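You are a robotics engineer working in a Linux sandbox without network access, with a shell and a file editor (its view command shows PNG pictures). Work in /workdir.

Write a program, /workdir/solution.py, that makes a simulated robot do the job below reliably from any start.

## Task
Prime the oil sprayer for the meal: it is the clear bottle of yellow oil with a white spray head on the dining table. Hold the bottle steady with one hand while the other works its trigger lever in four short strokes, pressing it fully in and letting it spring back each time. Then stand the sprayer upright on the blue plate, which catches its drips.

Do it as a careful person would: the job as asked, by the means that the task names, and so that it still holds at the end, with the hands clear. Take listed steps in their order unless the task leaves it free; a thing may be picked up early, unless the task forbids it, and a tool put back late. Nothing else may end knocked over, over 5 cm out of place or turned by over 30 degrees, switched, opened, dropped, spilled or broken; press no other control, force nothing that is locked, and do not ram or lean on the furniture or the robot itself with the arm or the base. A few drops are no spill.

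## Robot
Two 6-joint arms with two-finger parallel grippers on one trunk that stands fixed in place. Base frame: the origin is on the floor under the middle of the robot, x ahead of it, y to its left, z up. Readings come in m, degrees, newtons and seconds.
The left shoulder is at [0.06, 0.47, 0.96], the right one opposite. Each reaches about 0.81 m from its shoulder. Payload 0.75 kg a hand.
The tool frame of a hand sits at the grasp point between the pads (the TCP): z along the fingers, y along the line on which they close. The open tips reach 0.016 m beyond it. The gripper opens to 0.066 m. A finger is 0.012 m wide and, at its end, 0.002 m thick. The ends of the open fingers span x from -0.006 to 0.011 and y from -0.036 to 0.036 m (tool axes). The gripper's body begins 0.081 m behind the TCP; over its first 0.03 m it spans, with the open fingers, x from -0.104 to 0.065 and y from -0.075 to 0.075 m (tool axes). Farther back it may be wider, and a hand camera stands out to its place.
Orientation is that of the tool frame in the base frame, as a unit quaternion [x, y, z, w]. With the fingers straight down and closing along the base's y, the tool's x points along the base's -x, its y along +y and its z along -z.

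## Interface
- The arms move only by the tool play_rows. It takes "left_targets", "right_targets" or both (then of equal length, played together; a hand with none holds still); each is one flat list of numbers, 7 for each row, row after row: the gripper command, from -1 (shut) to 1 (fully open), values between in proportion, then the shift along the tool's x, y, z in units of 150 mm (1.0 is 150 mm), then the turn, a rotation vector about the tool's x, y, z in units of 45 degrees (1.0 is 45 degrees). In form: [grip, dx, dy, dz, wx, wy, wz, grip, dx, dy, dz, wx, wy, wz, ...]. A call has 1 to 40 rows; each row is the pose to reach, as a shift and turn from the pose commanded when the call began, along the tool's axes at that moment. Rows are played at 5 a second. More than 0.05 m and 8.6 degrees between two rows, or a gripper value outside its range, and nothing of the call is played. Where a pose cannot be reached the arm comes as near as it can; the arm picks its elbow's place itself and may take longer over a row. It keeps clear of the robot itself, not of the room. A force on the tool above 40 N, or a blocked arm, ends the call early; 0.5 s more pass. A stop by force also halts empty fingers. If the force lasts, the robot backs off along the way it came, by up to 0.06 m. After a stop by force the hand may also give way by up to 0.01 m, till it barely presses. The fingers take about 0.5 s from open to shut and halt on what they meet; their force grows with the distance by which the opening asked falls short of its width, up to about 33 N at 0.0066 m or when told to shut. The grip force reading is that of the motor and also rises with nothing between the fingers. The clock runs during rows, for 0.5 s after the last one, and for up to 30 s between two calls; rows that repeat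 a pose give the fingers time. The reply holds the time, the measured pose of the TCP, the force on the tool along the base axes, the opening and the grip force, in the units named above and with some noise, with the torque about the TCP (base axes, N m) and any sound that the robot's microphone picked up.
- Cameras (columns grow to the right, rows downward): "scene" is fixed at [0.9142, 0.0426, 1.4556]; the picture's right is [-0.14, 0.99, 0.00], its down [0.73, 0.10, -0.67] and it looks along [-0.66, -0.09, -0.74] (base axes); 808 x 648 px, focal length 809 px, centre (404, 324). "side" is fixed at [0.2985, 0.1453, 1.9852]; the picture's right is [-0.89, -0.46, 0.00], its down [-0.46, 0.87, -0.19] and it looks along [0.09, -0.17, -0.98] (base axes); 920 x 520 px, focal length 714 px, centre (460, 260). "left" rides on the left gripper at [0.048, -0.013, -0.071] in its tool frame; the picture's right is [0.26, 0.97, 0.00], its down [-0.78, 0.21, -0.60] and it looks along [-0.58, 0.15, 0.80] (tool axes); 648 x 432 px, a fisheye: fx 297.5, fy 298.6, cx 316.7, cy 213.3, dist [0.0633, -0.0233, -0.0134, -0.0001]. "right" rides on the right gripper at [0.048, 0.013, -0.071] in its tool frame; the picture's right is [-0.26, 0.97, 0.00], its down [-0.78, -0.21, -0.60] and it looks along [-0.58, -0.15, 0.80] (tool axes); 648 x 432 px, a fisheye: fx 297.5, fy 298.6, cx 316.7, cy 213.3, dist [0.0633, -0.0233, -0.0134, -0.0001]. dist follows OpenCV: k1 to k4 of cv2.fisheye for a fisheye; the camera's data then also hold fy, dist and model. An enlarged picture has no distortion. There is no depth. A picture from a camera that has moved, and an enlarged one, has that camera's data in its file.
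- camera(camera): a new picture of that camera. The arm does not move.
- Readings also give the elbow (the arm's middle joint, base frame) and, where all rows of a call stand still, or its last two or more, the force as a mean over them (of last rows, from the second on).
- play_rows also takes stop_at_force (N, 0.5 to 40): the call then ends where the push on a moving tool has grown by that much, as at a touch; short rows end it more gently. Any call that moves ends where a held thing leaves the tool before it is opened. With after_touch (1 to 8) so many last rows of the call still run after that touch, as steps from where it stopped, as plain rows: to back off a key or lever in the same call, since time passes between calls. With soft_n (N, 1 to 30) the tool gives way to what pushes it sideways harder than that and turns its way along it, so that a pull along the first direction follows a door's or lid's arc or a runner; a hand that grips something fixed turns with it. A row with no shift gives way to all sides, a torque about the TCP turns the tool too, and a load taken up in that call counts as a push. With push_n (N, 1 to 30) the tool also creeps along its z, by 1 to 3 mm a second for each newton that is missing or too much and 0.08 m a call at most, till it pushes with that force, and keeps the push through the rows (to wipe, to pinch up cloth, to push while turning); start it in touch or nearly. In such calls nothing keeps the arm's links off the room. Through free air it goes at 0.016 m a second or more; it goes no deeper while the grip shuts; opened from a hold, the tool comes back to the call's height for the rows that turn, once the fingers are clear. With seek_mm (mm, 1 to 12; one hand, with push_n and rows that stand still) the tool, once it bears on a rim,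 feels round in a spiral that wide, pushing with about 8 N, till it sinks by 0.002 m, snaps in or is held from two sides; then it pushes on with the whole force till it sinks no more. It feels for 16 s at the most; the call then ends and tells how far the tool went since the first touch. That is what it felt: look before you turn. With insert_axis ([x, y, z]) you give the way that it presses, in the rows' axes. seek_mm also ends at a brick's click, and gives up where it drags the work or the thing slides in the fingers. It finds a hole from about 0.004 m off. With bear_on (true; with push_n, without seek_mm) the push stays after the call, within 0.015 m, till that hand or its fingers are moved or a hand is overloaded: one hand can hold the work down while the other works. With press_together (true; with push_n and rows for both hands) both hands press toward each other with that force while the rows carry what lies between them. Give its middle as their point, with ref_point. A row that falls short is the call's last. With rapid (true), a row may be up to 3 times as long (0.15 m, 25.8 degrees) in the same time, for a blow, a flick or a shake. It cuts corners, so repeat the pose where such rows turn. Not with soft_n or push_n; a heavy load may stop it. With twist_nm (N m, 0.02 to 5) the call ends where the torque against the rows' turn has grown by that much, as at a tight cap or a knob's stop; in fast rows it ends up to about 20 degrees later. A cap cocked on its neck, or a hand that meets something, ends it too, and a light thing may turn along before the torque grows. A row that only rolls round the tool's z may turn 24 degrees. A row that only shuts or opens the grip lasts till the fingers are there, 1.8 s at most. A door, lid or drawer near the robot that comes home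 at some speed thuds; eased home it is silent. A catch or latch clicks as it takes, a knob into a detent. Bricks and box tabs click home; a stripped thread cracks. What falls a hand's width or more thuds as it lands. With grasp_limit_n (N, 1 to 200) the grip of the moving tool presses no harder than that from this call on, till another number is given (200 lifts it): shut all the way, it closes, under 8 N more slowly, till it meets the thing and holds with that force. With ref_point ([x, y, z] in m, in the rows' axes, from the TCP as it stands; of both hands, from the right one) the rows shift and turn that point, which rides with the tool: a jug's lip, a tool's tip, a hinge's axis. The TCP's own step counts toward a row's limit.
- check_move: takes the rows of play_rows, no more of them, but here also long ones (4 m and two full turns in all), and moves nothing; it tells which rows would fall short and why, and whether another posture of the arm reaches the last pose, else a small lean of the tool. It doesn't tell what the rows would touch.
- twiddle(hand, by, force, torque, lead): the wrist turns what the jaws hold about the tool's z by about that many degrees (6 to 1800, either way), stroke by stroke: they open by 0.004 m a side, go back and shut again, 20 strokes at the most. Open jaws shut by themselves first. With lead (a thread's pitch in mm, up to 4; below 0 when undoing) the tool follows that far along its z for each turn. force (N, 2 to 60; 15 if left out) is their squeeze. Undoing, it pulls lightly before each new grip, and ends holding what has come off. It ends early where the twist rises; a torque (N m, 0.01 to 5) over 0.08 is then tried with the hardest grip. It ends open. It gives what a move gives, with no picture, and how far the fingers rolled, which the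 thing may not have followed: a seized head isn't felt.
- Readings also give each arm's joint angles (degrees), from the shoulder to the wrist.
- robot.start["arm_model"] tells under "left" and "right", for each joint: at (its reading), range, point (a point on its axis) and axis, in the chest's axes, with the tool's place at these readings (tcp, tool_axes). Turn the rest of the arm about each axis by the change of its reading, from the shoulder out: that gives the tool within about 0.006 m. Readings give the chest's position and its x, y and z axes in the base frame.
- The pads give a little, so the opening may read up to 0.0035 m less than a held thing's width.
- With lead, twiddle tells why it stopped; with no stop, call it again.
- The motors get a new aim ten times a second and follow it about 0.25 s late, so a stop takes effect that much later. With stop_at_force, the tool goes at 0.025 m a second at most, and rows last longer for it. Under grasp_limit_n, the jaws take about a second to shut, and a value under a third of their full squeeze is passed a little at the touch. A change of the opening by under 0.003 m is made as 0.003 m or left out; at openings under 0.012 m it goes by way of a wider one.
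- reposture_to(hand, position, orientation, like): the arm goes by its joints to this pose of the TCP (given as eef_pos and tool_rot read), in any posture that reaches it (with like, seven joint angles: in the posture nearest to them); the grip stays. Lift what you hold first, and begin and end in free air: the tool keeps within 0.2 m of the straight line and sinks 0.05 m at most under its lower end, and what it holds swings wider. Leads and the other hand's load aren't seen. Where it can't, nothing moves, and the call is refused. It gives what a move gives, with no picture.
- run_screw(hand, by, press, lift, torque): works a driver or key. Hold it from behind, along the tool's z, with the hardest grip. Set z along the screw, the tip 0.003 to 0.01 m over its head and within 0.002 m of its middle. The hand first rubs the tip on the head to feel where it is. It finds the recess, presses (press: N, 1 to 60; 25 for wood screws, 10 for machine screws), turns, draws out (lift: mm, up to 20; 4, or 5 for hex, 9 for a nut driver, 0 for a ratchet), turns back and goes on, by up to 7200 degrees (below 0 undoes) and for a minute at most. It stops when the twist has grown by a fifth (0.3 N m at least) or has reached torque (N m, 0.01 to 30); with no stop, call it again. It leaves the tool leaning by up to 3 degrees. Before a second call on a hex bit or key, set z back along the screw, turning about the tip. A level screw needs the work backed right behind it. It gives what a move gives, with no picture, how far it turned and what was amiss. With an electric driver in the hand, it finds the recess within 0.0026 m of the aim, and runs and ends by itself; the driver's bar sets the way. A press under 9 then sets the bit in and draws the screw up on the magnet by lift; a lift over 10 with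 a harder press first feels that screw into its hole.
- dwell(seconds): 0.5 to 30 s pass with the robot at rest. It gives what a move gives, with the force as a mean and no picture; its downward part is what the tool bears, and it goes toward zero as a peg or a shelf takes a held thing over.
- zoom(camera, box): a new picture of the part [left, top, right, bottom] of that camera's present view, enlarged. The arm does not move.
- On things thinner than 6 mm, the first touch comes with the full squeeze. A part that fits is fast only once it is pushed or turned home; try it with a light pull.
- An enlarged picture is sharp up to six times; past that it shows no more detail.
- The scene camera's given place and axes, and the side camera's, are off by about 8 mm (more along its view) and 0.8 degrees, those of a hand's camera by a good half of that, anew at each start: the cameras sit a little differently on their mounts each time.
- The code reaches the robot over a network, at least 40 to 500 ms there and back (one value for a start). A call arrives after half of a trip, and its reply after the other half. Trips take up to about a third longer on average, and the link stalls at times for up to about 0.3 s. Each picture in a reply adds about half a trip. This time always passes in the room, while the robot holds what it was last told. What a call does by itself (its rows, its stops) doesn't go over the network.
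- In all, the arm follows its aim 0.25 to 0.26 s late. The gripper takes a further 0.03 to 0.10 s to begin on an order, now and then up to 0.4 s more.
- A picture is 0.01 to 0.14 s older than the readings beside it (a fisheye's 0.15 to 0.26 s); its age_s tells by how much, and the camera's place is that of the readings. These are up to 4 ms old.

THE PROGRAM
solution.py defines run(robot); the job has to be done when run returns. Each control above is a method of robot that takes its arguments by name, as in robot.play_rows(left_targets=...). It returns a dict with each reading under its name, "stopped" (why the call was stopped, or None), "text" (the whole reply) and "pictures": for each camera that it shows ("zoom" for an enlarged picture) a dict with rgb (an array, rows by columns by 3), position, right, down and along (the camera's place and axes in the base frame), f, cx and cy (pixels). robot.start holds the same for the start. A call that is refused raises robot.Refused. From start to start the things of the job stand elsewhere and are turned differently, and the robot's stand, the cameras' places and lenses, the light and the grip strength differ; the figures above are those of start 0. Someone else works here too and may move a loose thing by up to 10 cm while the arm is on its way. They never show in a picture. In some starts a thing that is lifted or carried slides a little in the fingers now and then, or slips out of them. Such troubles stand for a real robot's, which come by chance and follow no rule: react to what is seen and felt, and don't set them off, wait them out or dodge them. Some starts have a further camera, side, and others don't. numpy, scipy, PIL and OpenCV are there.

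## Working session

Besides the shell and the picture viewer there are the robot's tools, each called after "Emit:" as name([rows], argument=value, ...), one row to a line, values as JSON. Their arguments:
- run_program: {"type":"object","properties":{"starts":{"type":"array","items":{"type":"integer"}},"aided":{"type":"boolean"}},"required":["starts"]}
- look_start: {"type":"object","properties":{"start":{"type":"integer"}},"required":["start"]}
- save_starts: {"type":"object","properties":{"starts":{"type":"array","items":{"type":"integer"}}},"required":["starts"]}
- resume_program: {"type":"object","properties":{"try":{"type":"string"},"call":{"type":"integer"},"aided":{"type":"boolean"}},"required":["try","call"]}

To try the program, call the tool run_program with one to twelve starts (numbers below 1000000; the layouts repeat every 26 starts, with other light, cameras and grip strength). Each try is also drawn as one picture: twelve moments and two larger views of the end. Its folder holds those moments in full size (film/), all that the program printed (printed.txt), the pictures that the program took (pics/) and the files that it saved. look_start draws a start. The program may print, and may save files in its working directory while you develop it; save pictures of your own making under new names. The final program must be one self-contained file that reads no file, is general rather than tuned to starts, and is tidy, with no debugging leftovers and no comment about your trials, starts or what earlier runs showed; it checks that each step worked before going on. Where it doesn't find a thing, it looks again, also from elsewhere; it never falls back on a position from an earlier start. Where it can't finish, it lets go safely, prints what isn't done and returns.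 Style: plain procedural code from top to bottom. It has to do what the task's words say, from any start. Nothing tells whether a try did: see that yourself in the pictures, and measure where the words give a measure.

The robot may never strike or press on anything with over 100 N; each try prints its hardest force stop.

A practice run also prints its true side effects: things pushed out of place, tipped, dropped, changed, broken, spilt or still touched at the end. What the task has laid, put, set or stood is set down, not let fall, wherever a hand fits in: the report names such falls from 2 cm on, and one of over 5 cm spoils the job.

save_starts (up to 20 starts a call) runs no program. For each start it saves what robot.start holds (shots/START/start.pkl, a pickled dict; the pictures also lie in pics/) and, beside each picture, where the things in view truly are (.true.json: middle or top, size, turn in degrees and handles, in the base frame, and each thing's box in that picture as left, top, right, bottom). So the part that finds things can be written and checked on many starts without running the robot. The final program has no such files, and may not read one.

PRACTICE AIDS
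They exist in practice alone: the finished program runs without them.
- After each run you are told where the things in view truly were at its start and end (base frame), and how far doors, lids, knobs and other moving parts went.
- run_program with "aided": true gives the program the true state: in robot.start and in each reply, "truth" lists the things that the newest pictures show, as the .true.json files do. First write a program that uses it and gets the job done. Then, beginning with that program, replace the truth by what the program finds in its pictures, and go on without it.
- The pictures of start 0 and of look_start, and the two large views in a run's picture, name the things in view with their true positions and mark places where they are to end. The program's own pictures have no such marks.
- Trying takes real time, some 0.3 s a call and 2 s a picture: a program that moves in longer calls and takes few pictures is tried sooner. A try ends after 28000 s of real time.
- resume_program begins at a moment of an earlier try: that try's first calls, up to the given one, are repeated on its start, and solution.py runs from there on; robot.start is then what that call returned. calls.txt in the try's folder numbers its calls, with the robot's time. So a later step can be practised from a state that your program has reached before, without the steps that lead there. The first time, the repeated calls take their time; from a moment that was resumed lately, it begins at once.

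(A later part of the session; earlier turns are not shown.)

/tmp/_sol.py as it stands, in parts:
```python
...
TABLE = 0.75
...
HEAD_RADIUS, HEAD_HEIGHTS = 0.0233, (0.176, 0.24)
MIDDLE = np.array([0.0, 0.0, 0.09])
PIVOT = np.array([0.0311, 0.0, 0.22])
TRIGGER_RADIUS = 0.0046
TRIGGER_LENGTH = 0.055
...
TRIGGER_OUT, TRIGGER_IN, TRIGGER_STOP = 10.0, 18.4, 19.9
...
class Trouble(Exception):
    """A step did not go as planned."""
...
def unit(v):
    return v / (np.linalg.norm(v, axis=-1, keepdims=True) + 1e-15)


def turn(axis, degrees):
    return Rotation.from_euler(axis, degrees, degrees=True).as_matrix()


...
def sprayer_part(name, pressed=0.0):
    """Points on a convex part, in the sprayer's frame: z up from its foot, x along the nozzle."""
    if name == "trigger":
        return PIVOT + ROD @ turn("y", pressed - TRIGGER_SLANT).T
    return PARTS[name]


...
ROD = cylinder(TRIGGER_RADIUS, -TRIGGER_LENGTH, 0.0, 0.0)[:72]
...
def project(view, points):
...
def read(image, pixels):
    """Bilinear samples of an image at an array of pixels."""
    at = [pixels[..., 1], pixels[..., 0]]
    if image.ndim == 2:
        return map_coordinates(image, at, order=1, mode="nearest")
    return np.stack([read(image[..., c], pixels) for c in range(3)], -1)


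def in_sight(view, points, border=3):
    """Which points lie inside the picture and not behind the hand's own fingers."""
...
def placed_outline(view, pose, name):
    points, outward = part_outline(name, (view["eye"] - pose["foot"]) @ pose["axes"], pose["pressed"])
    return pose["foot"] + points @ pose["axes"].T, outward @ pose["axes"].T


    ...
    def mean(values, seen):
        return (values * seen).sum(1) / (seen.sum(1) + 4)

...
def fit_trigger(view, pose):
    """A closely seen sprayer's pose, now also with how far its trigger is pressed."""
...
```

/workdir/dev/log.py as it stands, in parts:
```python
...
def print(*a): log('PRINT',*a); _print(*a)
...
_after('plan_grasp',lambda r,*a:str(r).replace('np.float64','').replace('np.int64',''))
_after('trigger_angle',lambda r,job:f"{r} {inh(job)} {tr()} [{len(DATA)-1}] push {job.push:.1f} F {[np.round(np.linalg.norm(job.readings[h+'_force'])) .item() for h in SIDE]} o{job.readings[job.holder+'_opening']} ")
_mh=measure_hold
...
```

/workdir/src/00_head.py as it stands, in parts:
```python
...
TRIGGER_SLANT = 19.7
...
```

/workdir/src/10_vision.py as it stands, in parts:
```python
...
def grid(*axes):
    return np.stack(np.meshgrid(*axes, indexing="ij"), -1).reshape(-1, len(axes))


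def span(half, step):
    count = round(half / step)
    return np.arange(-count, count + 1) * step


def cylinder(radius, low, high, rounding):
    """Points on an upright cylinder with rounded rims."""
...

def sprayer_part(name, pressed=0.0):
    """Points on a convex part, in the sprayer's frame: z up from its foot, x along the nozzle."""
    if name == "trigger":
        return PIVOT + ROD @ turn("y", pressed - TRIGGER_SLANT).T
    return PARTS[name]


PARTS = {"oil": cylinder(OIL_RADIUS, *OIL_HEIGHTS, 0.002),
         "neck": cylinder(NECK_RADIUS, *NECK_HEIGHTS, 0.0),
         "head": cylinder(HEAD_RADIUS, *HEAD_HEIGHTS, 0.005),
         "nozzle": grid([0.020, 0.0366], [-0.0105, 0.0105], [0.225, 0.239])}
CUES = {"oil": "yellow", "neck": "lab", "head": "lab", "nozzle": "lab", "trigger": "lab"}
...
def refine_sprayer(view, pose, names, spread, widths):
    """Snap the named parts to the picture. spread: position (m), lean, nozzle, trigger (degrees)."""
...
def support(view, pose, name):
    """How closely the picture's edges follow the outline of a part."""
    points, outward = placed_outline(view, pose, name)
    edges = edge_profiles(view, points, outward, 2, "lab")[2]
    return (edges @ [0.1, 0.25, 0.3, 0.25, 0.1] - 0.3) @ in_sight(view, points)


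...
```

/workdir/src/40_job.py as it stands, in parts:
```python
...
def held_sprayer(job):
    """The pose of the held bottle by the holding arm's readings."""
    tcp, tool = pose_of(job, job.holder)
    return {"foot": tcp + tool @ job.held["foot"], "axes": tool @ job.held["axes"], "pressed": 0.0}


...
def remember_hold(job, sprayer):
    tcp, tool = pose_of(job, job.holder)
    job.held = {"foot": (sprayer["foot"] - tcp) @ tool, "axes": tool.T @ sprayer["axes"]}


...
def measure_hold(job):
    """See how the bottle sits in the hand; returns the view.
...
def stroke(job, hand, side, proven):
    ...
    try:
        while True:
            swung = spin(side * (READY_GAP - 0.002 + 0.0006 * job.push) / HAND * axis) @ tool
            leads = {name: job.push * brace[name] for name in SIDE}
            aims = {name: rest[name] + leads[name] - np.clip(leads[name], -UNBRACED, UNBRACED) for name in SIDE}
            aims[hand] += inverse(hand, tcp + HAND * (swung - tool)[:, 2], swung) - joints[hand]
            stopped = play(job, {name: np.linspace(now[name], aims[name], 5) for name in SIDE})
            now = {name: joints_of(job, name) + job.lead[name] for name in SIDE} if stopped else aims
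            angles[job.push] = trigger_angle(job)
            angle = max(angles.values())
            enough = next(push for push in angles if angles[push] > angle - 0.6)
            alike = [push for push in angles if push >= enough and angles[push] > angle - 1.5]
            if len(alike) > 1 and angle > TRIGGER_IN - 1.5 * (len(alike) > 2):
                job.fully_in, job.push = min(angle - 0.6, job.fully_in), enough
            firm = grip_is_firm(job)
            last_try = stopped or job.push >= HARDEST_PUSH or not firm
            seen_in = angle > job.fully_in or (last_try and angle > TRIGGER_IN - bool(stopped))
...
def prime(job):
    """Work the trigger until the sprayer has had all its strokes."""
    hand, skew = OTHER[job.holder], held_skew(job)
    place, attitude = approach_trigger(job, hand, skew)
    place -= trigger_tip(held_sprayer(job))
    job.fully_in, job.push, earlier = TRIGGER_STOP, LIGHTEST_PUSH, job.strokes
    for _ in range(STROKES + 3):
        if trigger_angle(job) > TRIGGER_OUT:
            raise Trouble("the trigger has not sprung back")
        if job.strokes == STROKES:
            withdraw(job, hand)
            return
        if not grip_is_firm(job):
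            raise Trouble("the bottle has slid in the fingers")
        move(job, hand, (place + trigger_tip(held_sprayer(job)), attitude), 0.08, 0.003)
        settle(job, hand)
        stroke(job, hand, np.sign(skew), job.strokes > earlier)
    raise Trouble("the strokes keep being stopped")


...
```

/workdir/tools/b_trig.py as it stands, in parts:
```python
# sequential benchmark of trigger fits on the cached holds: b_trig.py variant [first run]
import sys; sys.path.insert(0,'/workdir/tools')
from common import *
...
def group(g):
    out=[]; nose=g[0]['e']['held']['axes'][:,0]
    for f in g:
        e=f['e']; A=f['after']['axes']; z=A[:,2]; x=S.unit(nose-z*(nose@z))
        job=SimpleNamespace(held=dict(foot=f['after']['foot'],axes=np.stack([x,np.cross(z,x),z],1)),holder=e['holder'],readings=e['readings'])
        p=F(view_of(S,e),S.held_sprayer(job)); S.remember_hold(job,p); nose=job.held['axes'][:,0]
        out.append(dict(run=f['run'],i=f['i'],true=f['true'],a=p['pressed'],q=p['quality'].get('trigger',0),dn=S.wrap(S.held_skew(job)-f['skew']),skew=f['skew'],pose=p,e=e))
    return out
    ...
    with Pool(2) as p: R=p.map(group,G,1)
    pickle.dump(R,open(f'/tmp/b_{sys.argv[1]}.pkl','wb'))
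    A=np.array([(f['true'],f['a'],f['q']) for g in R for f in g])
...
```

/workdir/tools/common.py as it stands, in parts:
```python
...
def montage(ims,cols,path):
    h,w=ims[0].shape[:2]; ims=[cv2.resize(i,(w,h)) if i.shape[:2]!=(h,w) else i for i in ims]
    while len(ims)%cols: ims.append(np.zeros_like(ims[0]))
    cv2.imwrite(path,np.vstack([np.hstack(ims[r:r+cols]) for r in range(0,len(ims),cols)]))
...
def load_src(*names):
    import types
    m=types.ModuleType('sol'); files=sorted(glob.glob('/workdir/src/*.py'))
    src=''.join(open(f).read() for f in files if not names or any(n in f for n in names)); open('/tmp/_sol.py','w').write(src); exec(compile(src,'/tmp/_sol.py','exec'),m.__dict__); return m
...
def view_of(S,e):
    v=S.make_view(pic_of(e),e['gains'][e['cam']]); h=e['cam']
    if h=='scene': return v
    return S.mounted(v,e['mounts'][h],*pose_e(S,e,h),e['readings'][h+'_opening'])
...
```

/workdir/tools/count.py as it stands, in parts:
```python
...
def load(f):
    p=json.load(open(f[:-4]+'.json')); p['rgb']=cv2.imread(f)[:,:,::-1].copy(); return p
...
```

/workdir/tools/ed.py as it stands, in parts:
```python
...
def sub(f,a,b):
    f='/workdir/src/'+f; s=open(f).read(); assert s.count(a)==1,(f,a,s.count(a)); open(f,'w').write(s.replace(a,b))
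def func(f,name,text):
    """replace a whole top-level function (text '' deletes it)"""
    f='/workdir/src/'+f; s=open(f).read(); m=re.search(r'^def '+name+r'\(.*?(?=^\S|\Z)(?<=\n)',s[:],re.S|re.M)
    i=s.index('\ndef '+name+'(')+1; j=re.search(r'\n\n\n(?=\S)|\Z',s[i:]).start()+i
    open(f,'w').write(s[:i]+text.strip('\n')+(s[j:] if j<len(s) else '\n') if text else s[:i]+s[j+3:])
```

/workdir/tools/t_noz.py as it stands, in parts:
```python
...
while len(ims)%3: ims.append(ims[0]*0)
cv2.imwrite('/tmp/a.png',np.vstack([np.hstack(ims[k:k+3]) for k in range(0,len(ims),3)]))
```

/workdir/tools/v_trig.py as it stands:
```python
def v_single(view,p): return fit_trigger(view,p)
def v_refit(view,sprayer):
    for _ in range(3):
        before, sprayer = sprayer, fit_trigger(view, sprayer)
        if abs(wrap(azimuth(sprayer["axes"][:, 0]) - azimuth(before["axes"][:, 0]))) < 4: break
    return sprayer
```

```bash
cd /workdir && cat > tools/s_trig.py <<'EOF'
import sys; sys.path.insert(0,'/workdir/tools')
from common import *
S=load_src(); R=pickle.load(open(f'/tmp/b_{sys.argv[1]}.pkl','rb')); ims=[]
for a in sys.argv[2:]:
    n,_,ii=a.partition(':')
    for g in R:
        if not g[0]['run'].endswith(n): continue
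        for f in g:
            if not ii: print(f['run'],f['i'],f"true {f['true']:.1f} got {f['a']:.1f} q {f['q']:.2f} skew {f['skew']:.1f} dn {f['dn']:.1f}",np.round(np.degrees(f['pose']['axes'][:2,2]),1),{k:round(v,2) for k,v in f['pose']['quality'].items()})
            elif str(f['i']) in ii.split(','):
                v=view_of(S,f['e']); p=f['pose']; s=4
                im=cv2.resize((np.clip(v['rgb'],0,1)*255).astype(np.uint8)[:,:,::-1],None,fx=s,fy=s,interpolation=cv2.INTER_CUBIC)
                for nm,c in(('neck',(0,255,0)),('head',(255,0,0)),('nozzle',(0,0,255)),('trigger',(255,0,255))):
                    pts,_=S.placed_outline(v,p,nm); ok=S.in_sight(v,pts)
                    for q in S.project(v,pts[ok]): cv2.circle(im,tuple(int(x) for x in (q+.5)*s-.5),1,c,-1)
                c=(S.project(v,p['foot']+p['axes']@[0.025,0,0.18])*s).astype(int); im=cv2.copyMakeBorder(im,400,400,400,400,cv2.BORDER_CONSTANT)
                im=im[c[1]+400-230:c[1]+400+230,c[0]+400-260:c[0]+400+260].copy()
                cv2.putText(im,f"{n}:{f['i']} {f['a']:.1f}/{f['true']:.1f} dn{f['dn']:.0f}",(4,18),0,.6,(0,0,255),2); ims.append(im)
if ims: montage(ims,3,'/tmp/a.png')
EOF
python3 tools/s_trig.py single 641 642 591 641:21,23,30,32,33,38
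```

```text
067_start641 22 true -0.0 got -0.4 q 0.60 skew -92.4 dn -3.3 [ 4.1 -0. ] {'oil': 0.59, 'neck': 0.57, 'head': 0.36, 'nozzle': 0.23, 'trigger': 0.6}
067_start641 23 true 14.8 got 16.2 q 0.54 skew -92.7 dn -2.8 [3.1 0. ] {'oil': 0.58, 'neck': 0.76, 'head': 0.28, 'trigger': 0.54}
067_start641 24 true 18.2 got 18.8 q 0.53 skew -92.7 dn -2.8 [2.7 0.2] {'oil': 0.52, 'neck': 0.75, 'head': 0.29, 'nozzle': 0.23, 'trigger': 0.53}
067_start641 25 true 20.0 got 21.3 q 0.64 skew -92.5 dn 0.7 [0.4 0.3] {'oil': 0.49, 'neck': 0.75, 'head': 0.23, 'trigger': 0.64}
067_start641 26 true -0.0 got 1.1 q 0.66 skew -93.3 dn -2.4 [1. 0.] {'oil': 0.64, 'neck': 0.72, 'head': 0.29, 'trigger': 0.66}
067_start641 27 true 20.0 got 21.4 q 0.67 skew -93.3 dn -0.7 [-1.8 -0. ] {'oil': 0.6, 'neck': 0.73, 'head': 0.23, 'trigger': 0.67}
067_start641 28 true -0.0 got 0.8 q 0.69 skew -93.4 dn -3.1 [-1.2 -0.4] {'oil': 0.63, 'neck': 0.65, 'head': 0.26, 'trigger': 0.69}
067_start641 29 true 20.0 got 19.8 q 0.36 skew -93.4 dn -3.3 [-2.9 -0.5] {'oil': 0.49, 'neck': 0.73, 'head': 0.24, 'trigger': 0.36}
067_start641 30 true 20.0 got 19.7 q 0.47 skew -93.5 dn -3.5 [-3.8 -0.2] {'oil': 0.6, 'neck': 0.71, 'head': 0.27, 'trigger': 0.47}
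067_start641 31 true -0.0 got 0.2 q 0.81 skew -93.2 dn -2.7 [-2.6 -0.3] {'oil': 0.58, 'neck': 0.64, 'head': 0.33, 'trigger': 0.81}
067_start641 32 true 20.0 got 19.8 q 0.63 skew -93.7 dn 3.8 [-3.3 -0.2] {'oil': 0.53, 'neck': 0.69, 'head': 0.27, 'trigger': 0.63}
067_start641 33 true 20.0 got 15.5 q 0.34 skew -93.7 dn 7.3 [-3.9 -0.2] {'oil': 0.6, 'neck': 0.76, 'head': 0.27, 'trigger': 0.34}
067_start641 34 true 20.0 got 15.8 q 0.46 skew -93.7 dn 8.4 [-4.3 -0.2] {'oil': 0.58, 'neck': 0.73, 'head': 0.28, 'trigger': 0.46}
067_start641 35 true 20.0 got 15.9 q 0.42 skew -92.7 dn 5.5 [-5.2 -0. ] {'oil': 0.64, 'neck': 0.72, 'head': 0.31, 'trigger': 0.42}
067_start641 36 true 20.0 got 16.4 q 0.45 skew -93.5 dn 6.4 [-6.5  0.3] {'oil': 0.61, 'neck': 0.7, 'head': 0.3, 'trigger': 0.45}
067_start641 37 true 20.0 got 16.9 q 0.62 skew -93.7 dn 7.2 [-7.3  0.5] {'oil': 0.59, 'neck': 0.7, 'head': 0.29, 'trigger': 0.62}
067_start641 38 true 20.0 got 16.6 q 0.35 skew -93.6 dn 5.3 [-7.7  0.6] {'oil': 0.65, 'neck': 0.68, 'head': 0.29, 'trigger': 0.35}
067_start641 39 true -0.0 got -1.6 q 0.81 skew -94.2 dn -1.3 [-7.3 -0.3] {'oil': 0.63, 'neck': 0.7, 'head': 0.27, 'trigger': 0.81}
067_start642 49 true -0.0 got 3.5 q 0.54 skew 91.1 dn 7.7 [-0.8  1.3] {'oil': 0.62, 'neck': 0.71, 'head': 0.25, 'trigger': 0.54}
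067_start642 50 true 19.0 got 20.1 q 0.40 skew 91.1 dn 14.0 [-3.6  2.4] {'oil': 0.68, 'neck': 0.89, 'head': 0.2, 'trigger': 0.4}
067_start642 51 true -0.0 got 2.9 q 0.54 skew 92.0 dn 7.8 [-2.4  2.8] {'oil': 0.71, 'neck': 0.85, 'head': 0.19, 'trigger': 0.54}
067_start642 52 true 19.4 got 19.3 q 0.41 skew 91.1 dn 13.0 [-3.6  2.8] {'oil': 0.66, 'neck': 0.88, 'head': 0.25, 'trigger': 0.41}
067_start642 53 true 20.0 got 20.7 q 0.38 skew 92.2 dn 14.2 [-4.   2.9] {'oil': 0.65, 'neck': 0.88, 'head': 0.23, 'trigger': 0.38}
067_start642 54 true -0.0 got 3.0 q 0.56 skew 92.1 dn 8.0 [-3.   3.5] {'oil': 0.73, 'neck': 0.85, 'head': 0.18, 'trigger': 0.56}
067_start642 55 true 20.0 got 21.0 q 0.42 skew 92.3 dn 13.9 [-4.   3.6] {'oil': 0.66, 'neck': 0.87, 'head': 0.18, 'trigger': 0.42}
067_start642 56 true -0.0 got 3.1 q 0.57 skew 92.0 dn 8.2 [-3.3  4.1] {'oil': 0.69, 'neck': 0.86, 'head': 0.24, 'trigger': 0.57}
067_start642 57 true 20.0 got 21.1 q 0.79 skew 92.3 dn 11.2 [-3.6  1.4] {'oil': 0.7, 'neck': 0.23, 'head': 0.3, 'trigger': 0.79}
067_start642 58 true -0.0 got 4.7 q 0.77 skew 92.1 dn 5.9 [-2.5  2.7] {'oil': 0.81, 'neck': 0.33, 'head': 0.22, 'trigger': 0.77}
065_start591 63 true -0.0 got 2.6 q 0.38 skew 80.6 dn 8.1 [-1.9 -0.6] {'oil': 0.59, 'neck': 0.66, 'head': 0.28, 'trigger': 0.38}
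065_start591 64 true 16.9 got 19.3 q 0.62 skew 80.0 dn 0.7 [-3.6 -0.4] {'oil': 0.7, 'neck': 0.77, 'head': 0.24, 'trigger': 0.62}
065_start591 65 true 18.6 got 18.9 q 0.88 skew 80.0 dn -2.0 [-4.1  0.3] {'oil': 0.69, 'neck': 0.75, 'head': 0.27, 'trigger': 0.88}
065_start591 66 true -0.0 got -0.3 q 0.76 skew 81.3 dn -3.7 [-2.7  1.8] {'oil': 0.66, 'neck': 0.78, 'head': 0.31, 'trigger': 0.76}
065_start591 67 true 14.7 got 14.4 q 0.76 skew 80.6 dn -3.0 [-3.7  2.2] {'oil': 0.66, 'neck': 0.81, 'head': 0.27, 'trigger': 0.76}
065_start591 68 true 16.4 got 16.1 q 0.79 skew 81.7 dn -3.6 [-3.7  2.6] {'oil': 0.66, 'neck': 0.8, 'head': 0.31, 'trigger': 0.79}
065_start591 69 true 20.0 got 19.8 q 0.86 skew 81.6 dn -2.9 [-4.2  3.3] {'oil': 0.71, 'neck': 0.79, 'head': 0.22, 'trigger': 0.86}
065_start591 70 true -0.0 got 0.9 q 0.66 skew 82.1 dn -3.0 [-3.6  4.7] {'oil': 0.68, 'neck': 0.76, 'head': 0.18, 'trigger': 0.66}
065_start591 71 true 20.0 got 20.3 q 0.78 skew 83.4 dn -2.6 [-6.1  4.4] {'oil': 0.65, 'neck': 0.3, 'head': 0.16, 'trigger': 0.78}
065_start591 72 true -0.0 got 1.2 q 0.70 skew 84.1 dn -3.1 [-6.   9.6] {'oil': 0.58, 'neck': 0.81, 'head': 0.16, 'trigger': 0.7}
065_start591 73 true 20.0 got 20.0 q 0.95 skew 85.1 dn -2.5 [-7.1 11.9] {'oil': 0.62, 'neck': 0.69, 'head': 0.07, 'trigger': 0.95}
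065_start591 74 true -0.0 got 3.6 q 0.80 skew 86.2 dn -1.5 [-5.8 12.6] {'oil': 0.69, 'neck': 0.68, 'head': 0.09, 'trigger': 0.8}
```

View /tmp/a.png

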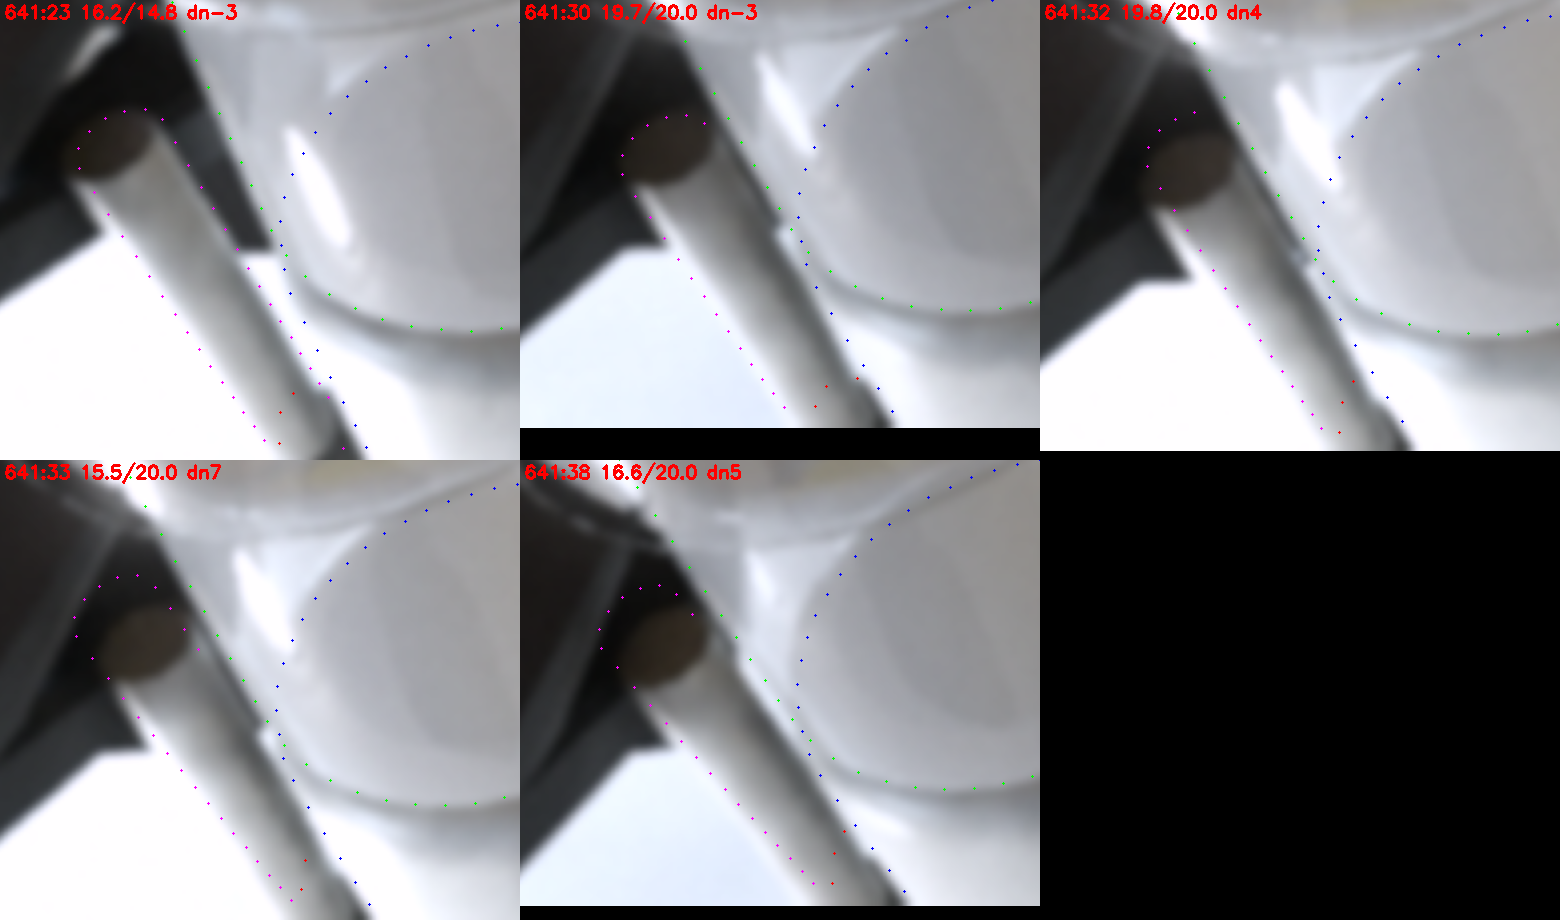

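```bash
cd /workdir && cat >> tools/v_trig.py <<'EOF'
_po=part_outline
def po_cap(name, eye, pressed=0.0):
    points,outward=_po(name,eye,pressed)
    if name!='trigger': return points,outward
    ring=sprayer_part(name,pressed)[:36:2]; c=ring.mean(0)
    keep=(((eye-ring)*(ring-c)).sum(1)>0)&((eye-c)@(c-PIVOT)>0)
    p,o=ring[keep],unit(ring-c)[keep]
    tang=np.cross(c-PIVOT,o); n=unit(np.cross(tang,p-eye)); n*=np.sign((n*o).sum(1,keepdims=True))
    path = p[:, None] + unit(eye - p)[:, None] * np.arange(0, 0.2, 0.004)[:, None]
    covered = (np.hypot(path[..., 0], path[..., 1]) < HEAD_RADIUS + 0.001) & (path[..., 2] > 0.135) & (path[..., 2] < 0.239)
    free=~covered.any(1)
    return np.vstack([points,p[free]]),np.vstack([outward,n[free]])
def v_cap(view,p):
    globals()['part_outline']=po_cap
    return fit_trigger(view,p)
def v_caprefit(view,p):
    globals()['part_outline']=po_cap
    return v_refit(view,p)
EOF
export OMP_NUM_THREADS=1; python3 - <<'EOF'
import pickle,numpy as np
R=pickle.load(open('/tmp/b_single.pkl','rb'))
d=np.concatenate([np.diff([f['skew'] for f in g]) for g in R]); print('true skew steps',np.percentile(abs(d),[50,90,99,100]))
print([(g[k]['run'][-3:],g[k]['i'],round(float(g[k+1]['skew']-g[k]['skew']),1)) for g in R for k in range(len(g)-1) if abs(g[k+1]['skew']-g[k]['skew'])>2.5])
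print('first dn',np.percentile([g[0]['dn'] for g in R],[0,5,50,95,100]),'median dn',np.percentile([np.median([f['dn'] for f in g]) for g in R],[0,5,50,95,100]))
EOF
time python3 tools/b_trig.py cap
```

```text
true skew steps [0.38667396 1.05010365 1.93430434 3.58488989]
[('279', 78, -2.6), ('284', 54, -2.6), ('286', 29, 2.7), ('534', 35, -3.6), ('635', 61, -2.7), ('638', 28, -2.8)]
first dn [-6.80515897 -5.67257369 -0.29649267  4.60085413  8.10383307] median dn [-7.08524717 -5.34167077  0.03815803  3.75730873  9.68326314]
rest 382 mean 0.72 sd 1.74 [-3.7 -3.4 -2.6  0.8  2.4  3.4 22.5]
mid 87 mean 0.26 sd 0.49 [-1.9 -1.2 -0.4  0.3  0.9  1.2  2.2]
full 425 mean 0.19 sd 0.39 [-1.8 -1.1 -0.4  0.2  0.7  0.9  1.6]
nozzle wander sd 0.89 [0.3 1.1 3.7 6.7] lost 1
off [(-3.7, '287:123', 0), (-3.7, '643:54', 0), (-3.5, '562:115', 0), (-3.4, '305:45', 0), (-3.4, '542:58', 0), (-3.4, '643:52', 0), (-3.4, '643:57', 0), (-3.3, '541:55', 0), (-3.3, '566:66', 0), (-3.3, '643:59', 0), (-3.2, '276:54', 0), (-3.1, '283:53', 0), (-3.1, '541:52', 0), (-3.1, '541:57', 0), (-1.9, '646:107', 16), (-1.8, '534:34', 20), (-1.4, '534:33', 20), (1.3, '628:24', 18), (1.5, '563:31', 20), (3.1, '529:76', 0), (3.1, '533:55', 0), (3.2, '287:132', 0), (3.3, '524:20', 0), (3.3, '535:51', 0), (3.6, '279:69', 0), (4.2, '625:84', 0), (4.7, '636:54', 0), (22.5, '591:63', 0)]
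real	5m13.374s
user	10m12.024s
sys	0m4.018s
```

```bash
cd /workdir && python3 - <<'EOF'
import pickle,numpy as np
for v in('single','cap'):
    R=pickle.load(open(f'/tmp/b_{v}.pkl','rb')); print(v,sorted((round(f['q'],2),f['run'][-3:],f['i'],round(f['true']),round(float(f['a']),1)) for g in R for f in g)[:10])
EOF
python3 tools/s_trig.py cap 591 642 534 | cut -c1-90; python3 tools/s_trig.py cap 591:63,64 636:54 534:33,34 646:107; grep -n "nz\|nozzle" runs/065_start591/log.txt | grep -n "grasp\|trigger_angle\|survey" | cut -c1-220 | tail -22
```

```text
single [(0, '534', 36, 0, 0.0), (0.34, '641', 33, 20, 15.5), (0.35, '641', 38, 20, 16.6), (0.36, '641', 29, 20, 19.8), (0.38, '591', 63, 0, 2.6), (0.38, '642', 53, 20, 20.7), (0.4, '642', 50, 19, 20.1), (0.41, '642', 52, 19, 19.3), (0.42, '641', 35, 20, 15.9), (0.42, '642', 55, 20, 21.0)]
cap [(0.3, '591', 63, 0, 22.5), (0.35, '542', 58, 0, -3.4), (0.45, '282', 51, 0, -1.8), (0.46, '287', 130, 0, 0.3), (0.5, '641', 35, 20, 19.8), (0.5, '641', 36, 20, 19.8), (0.51, '287', 134, 0, -0.4), (0.51, '288', 29, 10, 9.6), (0.51, '634', 78, 0, 0.1), (0.51, '641', 24, 18, 18.4)]
065_start591 63 true -0.0 got 22.5 q 0.30 skew 80.6 dn 3.6 [-1.9 -0.6] {'oil': 0.63, 'neck
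065_start591 64 true 16.9 got 16.9 q 0.83 skew 80.0 dn -2.7 [-3.5 -0.3] {'oil': 0.71, 'nec
065_start591 65 true 18.6 got 18.4 q 0.87 skew 80.0 dn -2.7 [-4.1  0.3] {'oil': 0.67, 'nec
065_start591 66 true -0.0 got 0.7 q 0.76 skew 81.3 dn -3.3 [-2.6  1.7] {'oil': 0.64, 'neck
065_start591 67 true 14.7 got 14.7 q 0.80 skew 80.6 dn -2.8 [-3.7  2.2] {'oil': 0.66, 'nec
065_start591 68 true 16.4 got 16.1 q 0.82 skew 81.7 dn -3.6 [-3.7  2.6] {'oil': 0.66, 'nec
065_start591 69 true 20.0 got 19.8 q 0.88 skew 81.6 dn -2.9 [-4.2  3.2] {'oil': 0.67, 'nec
065_start591 70 true -0.0 got 0.7 q 0.71 skew 82.1 dn -3.1 [-3.6  4.7] {'oil': 0.7, 'neck'
065_start591 71 true 20.0 got 20.7 q 0.91 skew 83.4 dn -9.5 [-8.1  5.8] {'oil': 0.58, 'nec
065_start591 72 true -0.0 got 0.7 q 0.68 skew 84.1 dn -3.4 [-6.   9.6] {'oil': 0.58, 'neck
065_start591 73 true 20.0 got 19.9 q 0.87 skew 85.1 dn -2.8 [-7.1 11.9] {'oil': 0.62, 'nec
065_start591 74 true -0.0 got -2.3 q 0.54 skew 86.2 dn -6.1 [-5.9 12.5] {'oil': 0.7, 'neck
067_start642 49 true -0.0 got 0.7 q 0.55 skew 91.1 dn -1.5 [-0.8  1.3] {'oil': 0.62, 'neck
067_start642 50 true 19.0 got 18.8 q 0.86 skew 91.1 dn -1.1 [-3.6  2.5] {'oil': 0.66, 'nec
067_start642 51 true -0.0 got 0.3 q 0.86 skew 92.0 dn -1.9 [-2.4  2.8] {'oil': 0.71, 'neck
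067_start642 52 true 19.4 got 19.1 q 0.89 skew 91.1 dn -1.4 [-3.6  2.9] {'oil': 0.66, 'nec
067_start642 53 true 20.0 got 19.6 q 0.83 skew 92.2 dn -2.5 [-4.   2.9] {'oil': 0.66, 'nec
067_start642 54 true -0.0 got 0.3 q 0.81 skew 92.1 dn -1.9 [-3.   3.6] {'oil': 0.73, 'neck
067_start642 55 true 20.0 got 19.6 q 0.72 skew 92.3 dn -2.5 [-4.   3.6] {'oil': 0.64, 'nec
067_start642 56 true -0.0 got 0.4 q 0.84 skew 92.0 dn -1.8 [-3.3  4.2] {'oil': 0.69, 'neck
067_start642 57 true 20.0 got 18.9 q 0.59 skew 92.3 dn -2.1 [-2.5  1.4] {'oil': 0.72, 'nec
067_start642 58 true -0.0 got 0.7 q 0.84 skew 92.1 dn -1.8 [-3.4  4.6] {'oil': 0.72, 'neck
064_start534 21 true -0.0 got 0.2 q 0.86 skew -89.1 dn -1.1 [ 2.6 -0.6] {'oil': 0.59, 'nec
064_start534 22 true 10.6 got 10.5 q 0.64 skew -89.7 dn -0.6 [ 0.4 -0.9] {'oil': 0.5, 'nec
064_start534 23 true 13.3 got 12.9 q 0.64 skew -89.7 dn -1.2 [-0.3 -0.9] {'oil': 0.49, 'ne
064_start534 24 true 16.5 got 15.8 q 0.62 skew -89.6 dn -1.5 [-0.7 -1.1] {'oil': 0.54, 'ne
064_start534 25 true 19.4 got 19.1 q 0.78 skew -89.5 dn -1.7 [-1.2 -1. ] {'oil': 0.53, 'ne
064_start534 26 true 20.0 got 19.7 q 0.77 skew -89.5 dn -1.7 [-1.8 -0.9] {'oil': 0.58, 'ne
064_start534 27 true 20.0 got 19.8 q 0.81 skew -89.5 dn -1.5 [-2.6 -0.8] {'oil': 0.52, 'ne
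064_start534 28 true -0.0 got 0.6 q 0.72 skew -91.1 dn -0.5 [-0.6 -3.1] {'oil': 0.53, 'nec
064_start534 29 true 20.0 got 19.5 q 0.81 skew -90.2 dn -1.6 [-3.9 -3.4] {'oil': 0.45, 'ne
064_start534 30 true -0.0 got -1.1 q 0.70 skew -92.0 dn -1.0 [-2.6 -5.7] {'oil': 0.5, 'nec
064_start534 31 true 20.0 got 20.3 q 0.87 skew -92.3 dn -2.0 [-3.5 -5.8] {'oil': 0.5, 'nec
064_start534 32 true -0.0 got -1.0 q 0.74 skew -94.0 dn -1.0 [-2.2 -8.9] {'oil': 0.61, 'ne
064_start534 33 true 20.0 got 18.6 q 0.55 skew -94.4 dn -1.1 [-4.  -9.4] {'oil': 0.57, 'ne
064_start534 34 true 20.0 got 18.2 q 0.54 skew -93.4 dn -1.5 [-4.9 -8.6] {'oil': 0.53, 'ne
064_start534 35 true 20.0 got 18.9 q 0.78 skew -93.3 dn -2.2 [-5.2 -7.4] {'oil': 0.49, 'ne
064_start534 36 true -0.0 got -0.5 q 0.95 skew -96.9 dn 0.9 [ -3.2 -11. ] {'oil': 0.17, 'n
6:12:<survey foot [ 0.345 -0.143  0.75 ] nz 64 plate [ 0.557 -0.009  0.75 ] obst 227 [true (0.338,-0.166,0.750) nz 63 tilt 0 trig -0.0]
23:34:<grasp grip point in tool [-0.1 -0.3 -0.9] axis [-55.5  -0.  -14.4] nozzle -62.2 shift [-0.01  -0.022 -0.004] [true (0.336,-0.167,0.750) nz 64 tilt 0 trig -0.0]
66:97:<survey foot [ 0.411 -0.082  0.75 ] nz 40 plate [ 0.557 -0.009  0.75 ] obst 215 [true (0.404,-0.103,0.750) nz 40 tilt 0 trig -0.0]
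84:120:<grasp grip point in tool [-2.7 -0.8  1.1] axis [-55.4  -0.6 -14.7] nozzle 86.1 shift [-0.024 -0.04  -0.004] [true (0.402,-0.105,0.750) nz 38 tilt 0 trig -0.0]
117:178:<survey foot [ 0.407 -0.087  0.75 ] nz 36 plate [ 0.557 -0.009  0.75 ] obst 242 [true (0.399,-0.107,0.750) nz 37 tilt 0 trig -0.0]
134:200:<grasp grip point in tool [-3.9 -0.1  3.7] axis [-55.3  -0.8 -14.9] nozzle 87.2 shift [-0.024 -0.04  -0.006] [true (0.398,-0.113,0.750) nz 28 tilt 0 trig -0.0]
157:235:  trigger_angle 2.558635557140455 grip point in tool [-3.9 -0.2  2.7] axis [-55.1  -0.5 -15.8] nozzle 89.3 [true (0.395,-0.117,0.801) nz -22 tilt 3 trig -0.0] [63] push 8.0 F [4.0, 3.0] o0.0585 
159:239:    trigger_angle 19.335008986559092 grip point in tool [-3.9 -0.2  2.6] axis [-55.1  -0.6 -15.8] nozzle 82.0 [true (0.391,-0.117,0.800) nz -23 tilt 3 trig 16.9] [64] push 8.0 F [9.0, 8.0] o0.0585 
160:240:    trigger_angle 18.898033061198486 grip point in tool [-4.2 -0.5  2.4] axis [-55.   -1.3 -16.1] nozzle 79.7 [true (0.390,-0.117,0.800) nz -23 tilt 4 trig 18.6] [65] push 12.0 F [16.0, 13.0] o0.0588 
161:241:  trigger_angle -0.26200949056461886 grip point in tool [-4.1 -0.5  1.9] axis [-54.4  -1.7 -18. ] nozzle 79.1 [true (0.397,-0.114,0.798) nz -21 tilt 6 trig -0.0] [66] push 8.0 F [2.0, 2.0] o0.0588 
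163:245:    trigger_angle 14.40799738758585 grip point in tool [-4.1 -0.6  2. ] axis [-54.3  -1.7 -18.1] nozzle 79.4 [true (0.394,-0.115,0.798) nz -22 tilt 6 trig 14.7] [67] push 8.0 F [7.0, 10.0] o0.0588 
164:246:    trigger_angle 16.106408565935972 grip point in tool [-4.1 -0.6  1.9] axis [-54.2  -1.7 -18.5] nozzle 79.9 [true (0.393,-0.115,0.797) nz -21 tilt 7 trig 16.4] [68] push 12.0 F [7.0, 12.0] o0.0588 
165:247:    trigger_angle 19.848376177336995 grip point in tool [-4.4 -0.8  1.8] axis [-54.   -2.5 -18.9] nozzle 80.7 [true (0.394,-0.114,0.798) nz -21 tilt 7 trig 20.0] [69] push 16.0 F [11.0, 15.0] o0.059 
167:249:  trigger_angle 0.9196351313190789 grip point in tool [-4.6 -0.8  1.4] axis [-53.5  -3.3 -20.2] nozzle 81.0 [true (0.397,-0.112,0.797) nz -20 tilt 9 trig -0.0] [70] push 16.0 F [3.0, 7.0] o0.0593 
170:254:    trigger_angle 20.297274277444668 grip point in tool [-5.9 -0.5  2.8] axis [-53.5  -4.9 -19.9] nozzle 83.4 [true (0.394,-0.110,0.794) nz -19 tilt 12 trig 20.0] [71] push 16.0 F [15.0, 17.0] o0.0603 
171:255:  trigger_angle 1.1945634316744644 grip point in tool [-5.2 -2.2 -0.2] axis [-51.6  -6.6 -24.1] nozzle 84.1 [true (0.395,-0.110,0.795) nz -18 tilt 15 trig -0.0] [72] push 16.0 F [4.0, 1.0] o0.0603 
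173:259:    trigger_angle 20.028355400821866 grip point in tool [-5.5 -2.5 -0.7] axis [-50.4  -7.5 -26.2] nozzle 86.2 [true (0.395,-0.108,0.794) nz -17 tilt 18 trig 20.0] [73] push 16.0 F [12.0, 17.0] o0.0608 
174:260:  trigger_angle 3.6565471075790867 grip point in tool [-5.9 -1.7 -0.3] axis [-50.   -7.2 -27. ] nozzle 87.8 [true (0.394,-0.109,0.795) nz -16 tilt 18 trig -0.0] [74] push 16.0 F [9.0, 3.0] o0.0606 
223:336:<survey foot [ 0.543 -0.014  0.755] nz -4 plate [ 0.557 -0.008  0.75 ] obst 255 [true (0.542,-0.033,0.755) nz -1 tilt 0 trig -0.0]
```

View /tmp/a.png

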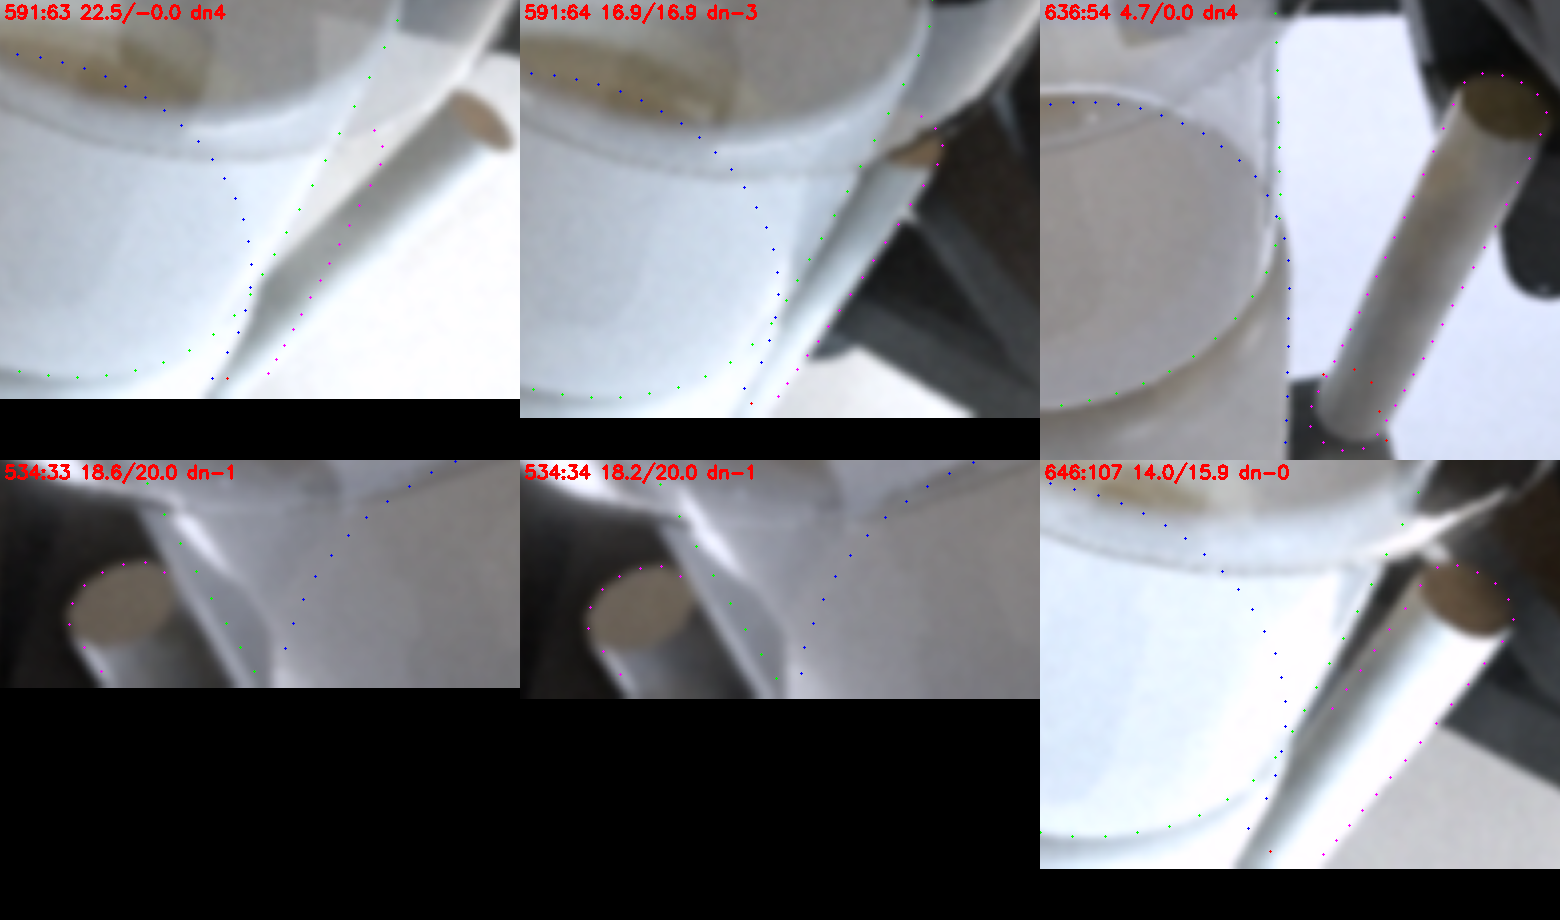

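```bash
cd /workdir && cat tools/ed.py && grep -n "CUES\|ROD\|\"trigger\"" src/*.py dev/*.py && python3 - <<'EOF'
import sys; sys.path.insert(0,'tools')
from ed import *
sub('00_head.py','''    if name == "trigger":
        return PIVOT + ROD @ turn("y", pressed - TRIGGER_SLANT).T''','''    if name in LEVER:
        return PIVOT + LEVER[name] @ turn("y", pressed - TRIGGER_SLANT).T''') if 'def sprayer_part' in open('src/00_head.py').read() else print('in 10')
EOF
grep -n "def sprayer_part" src/*.py
```

```text
import re
def sub(f,a,b):
    f='/workdir/src/'+f; s=open(f).read(); assert s.count(a)==1,(f,a,s.count(a)); open(f,'w').write(s.replace(a,b))
def func(f,name,text):
    """replace a whole top-level function (text '' deletes it)"""
    f='/workdir/src/'+f; s=open(f).read(); m=re.search(r'^def '+name+r'\(.*?(?=^\S|\Z)(?<=\n)',s[:],re.S|re.M)
    i=s.index('\ndef '+name+'(')+1; j=re.search(r'\n\n\n(?=\S)|\Z',s[i:]).start()+i
    open(f,'w').write(s[:i]+text.strip('\n')+(s[j:] if j<len(s) else '\n') if text else s[:i]+s[j+3:])
src/10_vision.py:51:    if name == "trigger":
src/10_vision.py:52:        return PIVOT + ROD @ turn("y", pressed - TRIGGER_SLANT).T
src/10_vision.py:60:CUES = {"oil": "yellow", "neck": "lab", "head": "lab", "nozzle": "lab", "trigger": "lab"}
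src/10_vision.py:62:ROD = cylinder(TRIGGER_RADIUS, -TRIGGER_LENGTH, 0.0, 0.0)[:72]
src/10_vision.py:262:    count = {"oil": 90, "neck": 70, "head": 70, "nozzle": 20, "trigger": 44}[name]
src/10_vision.py:296:            if name == "trigger":
src/10_vision.py:300:                found.append((name, CUES[name], points, outward))
src/10_vision.py:305:        if name == "trigger":
src/10_vision.py:409:        for name in ("nozzle", "trigger"):
src/10_vision.py:448:    pose = max(trials, key=lambda trial: trial[0] + support(view, trial[1], "trigger"))[1]
src/10_vision.py:449:    return refine_sprayer(view, pose, list(CUES), (0.001, 0.5, 2, 2), [2, 2, 2])
src/40_job.py:460:    if sprayer["quality"].get("trigger", 0) < 0.3:
src/40_job.py:476:        fits = [refine_sprayer(view, fit, list(CUES), (0.004, 3, 1, 0.01), [4, 3, 2, 2]) for fit in fits]
in 10
src/10_vision.py:49:def sprayer_part(name, pressed=0.0):
```

```bash
cd /workdir && python3 - <<'EOF'
import sys; sys.path.insert(0,'tools')
from ed import *
V='10_vision.py'
sub(V,'''    if name == "trigger":
        return PIVOT + ROD @ turn("y", pressed - TRIGGER_SLANT).T''','''    if name in LEVER:
        return PIVOT + LEVER[name] @ turn("y", pressed - TRIGGER_SLANT).T''')
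sub(V,'''CUES = {"oil": "yellow", "neck": "lab", "head": "lab", "nozzle": "lab", "trigger": "lab"}
TABLE_SPOTS = grid(np.arange(0.2, 0.9, 0.006), np.arange(-0.6, 0.55, 0.006), [TABLE])
ROD = cylinder(TRIGGER_RADIUS, -TRIGGER_LENGTH, 0.0, 0.0)[:72]
''','''ROD = cylinder(TRIGGER_RADIUS, -TRIGGER_LENGTH, 0.0, 0.0)
LEVER = {"trigger": ROD[:72], "tip": ROD[:36]}
TABLE_SPOTS = grid(np.arange(0.2, 0.9, 0.006), np.arange(-0.6, 0.55, 0.006), [TABLE])
''')
sub(V,'"nozzle": 20, "trigger": 44}','"nozzle": 20, "trigger": 44, "tip": 12}')
sub(V,'''            if name == "trigger":
                back''','''            if name in LEVER:
                back''')
sub(V,'found.append((name, CUES[name], points, outward))','found.append((name, "yellow" if name == "oil" else "lab", points, outward))')
sub(V,'''        if name == "trigger":
            points = PIVOT +''','''        if name in LEVER:
            points = PIVOT +''')
func(V,'fit_trigger','''
def fit_trigger(view, pose, slew):
    """A closely seen sprayer's pose, now also with how far its trigger is pressed. The nozzle may be off by slew."""
    pose = refine_sprayer(view, pose, ["oil", "neck"], (0.003, 2, 1, 0.01), [6, 4, 3, 2])
    trials = []
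    for lean, twist in grid(span(3, 1.5), span(slew, 2)):
        axes = pose["axes"] @ turn("YZ", [lean, twist])
        turned = dict(pose, axes=axes, foot=pose["foot"] + (pose["axes"] - axes) @ MIDDLE)
        body = (support(view, turned, "neck") + support(view, turned, "head")) / 4
        trials.append((body + support(view, turned, "nozzle") - (twist / slew) ** 2, turned))
    trials = [(score, dict(turned, pressed=angle)) for score, turned in trials for angle in range(-3, 24)]
    pose = max(trials, key=lambda trial: trial[0] + sum(support(view, trial[1], name) for name in LEVER))[1]
    return refine_sprayer(view, pose, [*PARTS, *LEVER], (0.001, 0.5, 2, 2), [2, 2, 2])
''')
J='40_job.py'
sub(J,'list(CUES)','[*PARTS, "trigger"]')
func(J,'trigger_angle','''
def trigger_angle(job, slew):
    """How far the trigger is pressed, as the holding hand's camera sees it. The bottle may have turned by slew."""
    sprayer = fit_trigger(measure_hold(job), held_sprayer(job), slew)
    if sprayer["quality"].get("trigger", 0) < 0.3:
        raise Trouble("the holding hand does not see the trigger")
    remember_hold(job, sprayer)
    return sprayer["pressed"]
''')
sub(J,'angles[job.push] = trigger_angle(job)','angles[job.push] = trigger_angle(job, 4)')
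sub(J,'if trigger_angle(job) > TRIGGER_OUT','if trigger_angle(job, 16) > TRIGGER_OUT')
EOF
sed -i 's/p=F(view_of(S,e),S.held_sprayer(job));/p=F(view_of(S,e),S.held_sprayer(job),f is g[0],f["true"]<1);/' tools/b_trig.py
cat > tools/v_trig.py <<'EOF'
def v_tip(view,p,first,rest): return fit_trigger(view,p,16 if rest else 4)
def v_first(view,p,first,rest): return fit_trigger(view,p,16 if first else 4)
EOF
sed -i "s/_after('trigger_angle',lambda r,job:/_after('trigger_angle',lambda r,job,*a:/" dev/log.py
export OMP_NUM_THREADS=1; time python3 tools/b_trig.py first
```

```text
rest 382 mean 0.84 sd 2.47 [-3.7 -3.4 -3.   0.9  2.5  7.6 22.8]
mid 87 mean 0.20 sd 0.46 [-1.8 -1.2 -0.6  0.3  0.8  1.   1. ]
full 425 mean 0.18 sd 0.41 [-1.6 -0.9 -0.5  0.2  0.7  1.   3.6]
nozzle wander sd 0.89 [0.4 1.3 3.7 5.8] lost 4
off [(-3.7, '287:123', 0), (-3.7, '643:54', 0), (-3.5, '562:115', 0), (-3.4, '305:45', 0), (-3.4, '643:52', 0), (-3.4, '643:57', 0), (-3.4, '643:59', 0), (-3.3, '541:55', 0), (-3.2, '276:54', 0), (-3.2, '540:53', 0), (-3.2, '541:57', 0), (-3.1, '283:53', 0), (-3.1, '283:59', 0), (-3.1, '283:61', 0), (-3.1, '283:63', 0), (-3.1, '305:55', 0), (-3.1, '541:52', 0), (-3.0, '542:58', 0), (-1.8, '646:107', 16), (-1.6, '534:33', 20), (1.2, '628:24', 18), (1.2, '642:50', 19), (1.5, '563:31', 20), (3.1, '529:76', 0), (3.1, '533:55', 0), (3.2, '642:58', 0), (3.4, '642:54', 0), (3.5, '642:56', 0), (3.6, '591:71', 20), (3.6, '642:49', 0), (3.7, '533:44', 0), (4.8, '636:54', 0), (5.4, '536:62', 0), (5.4, '536:64', 0), (6.6, '536:58', 0), (11.8, '287:132', 0), (21.2, '536:54', 0), (21.2, '536:60', 0), (22.8, '276:57', 0)]
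real	6m3.395s
user	11m47.951s
sys	0m3.877s
```

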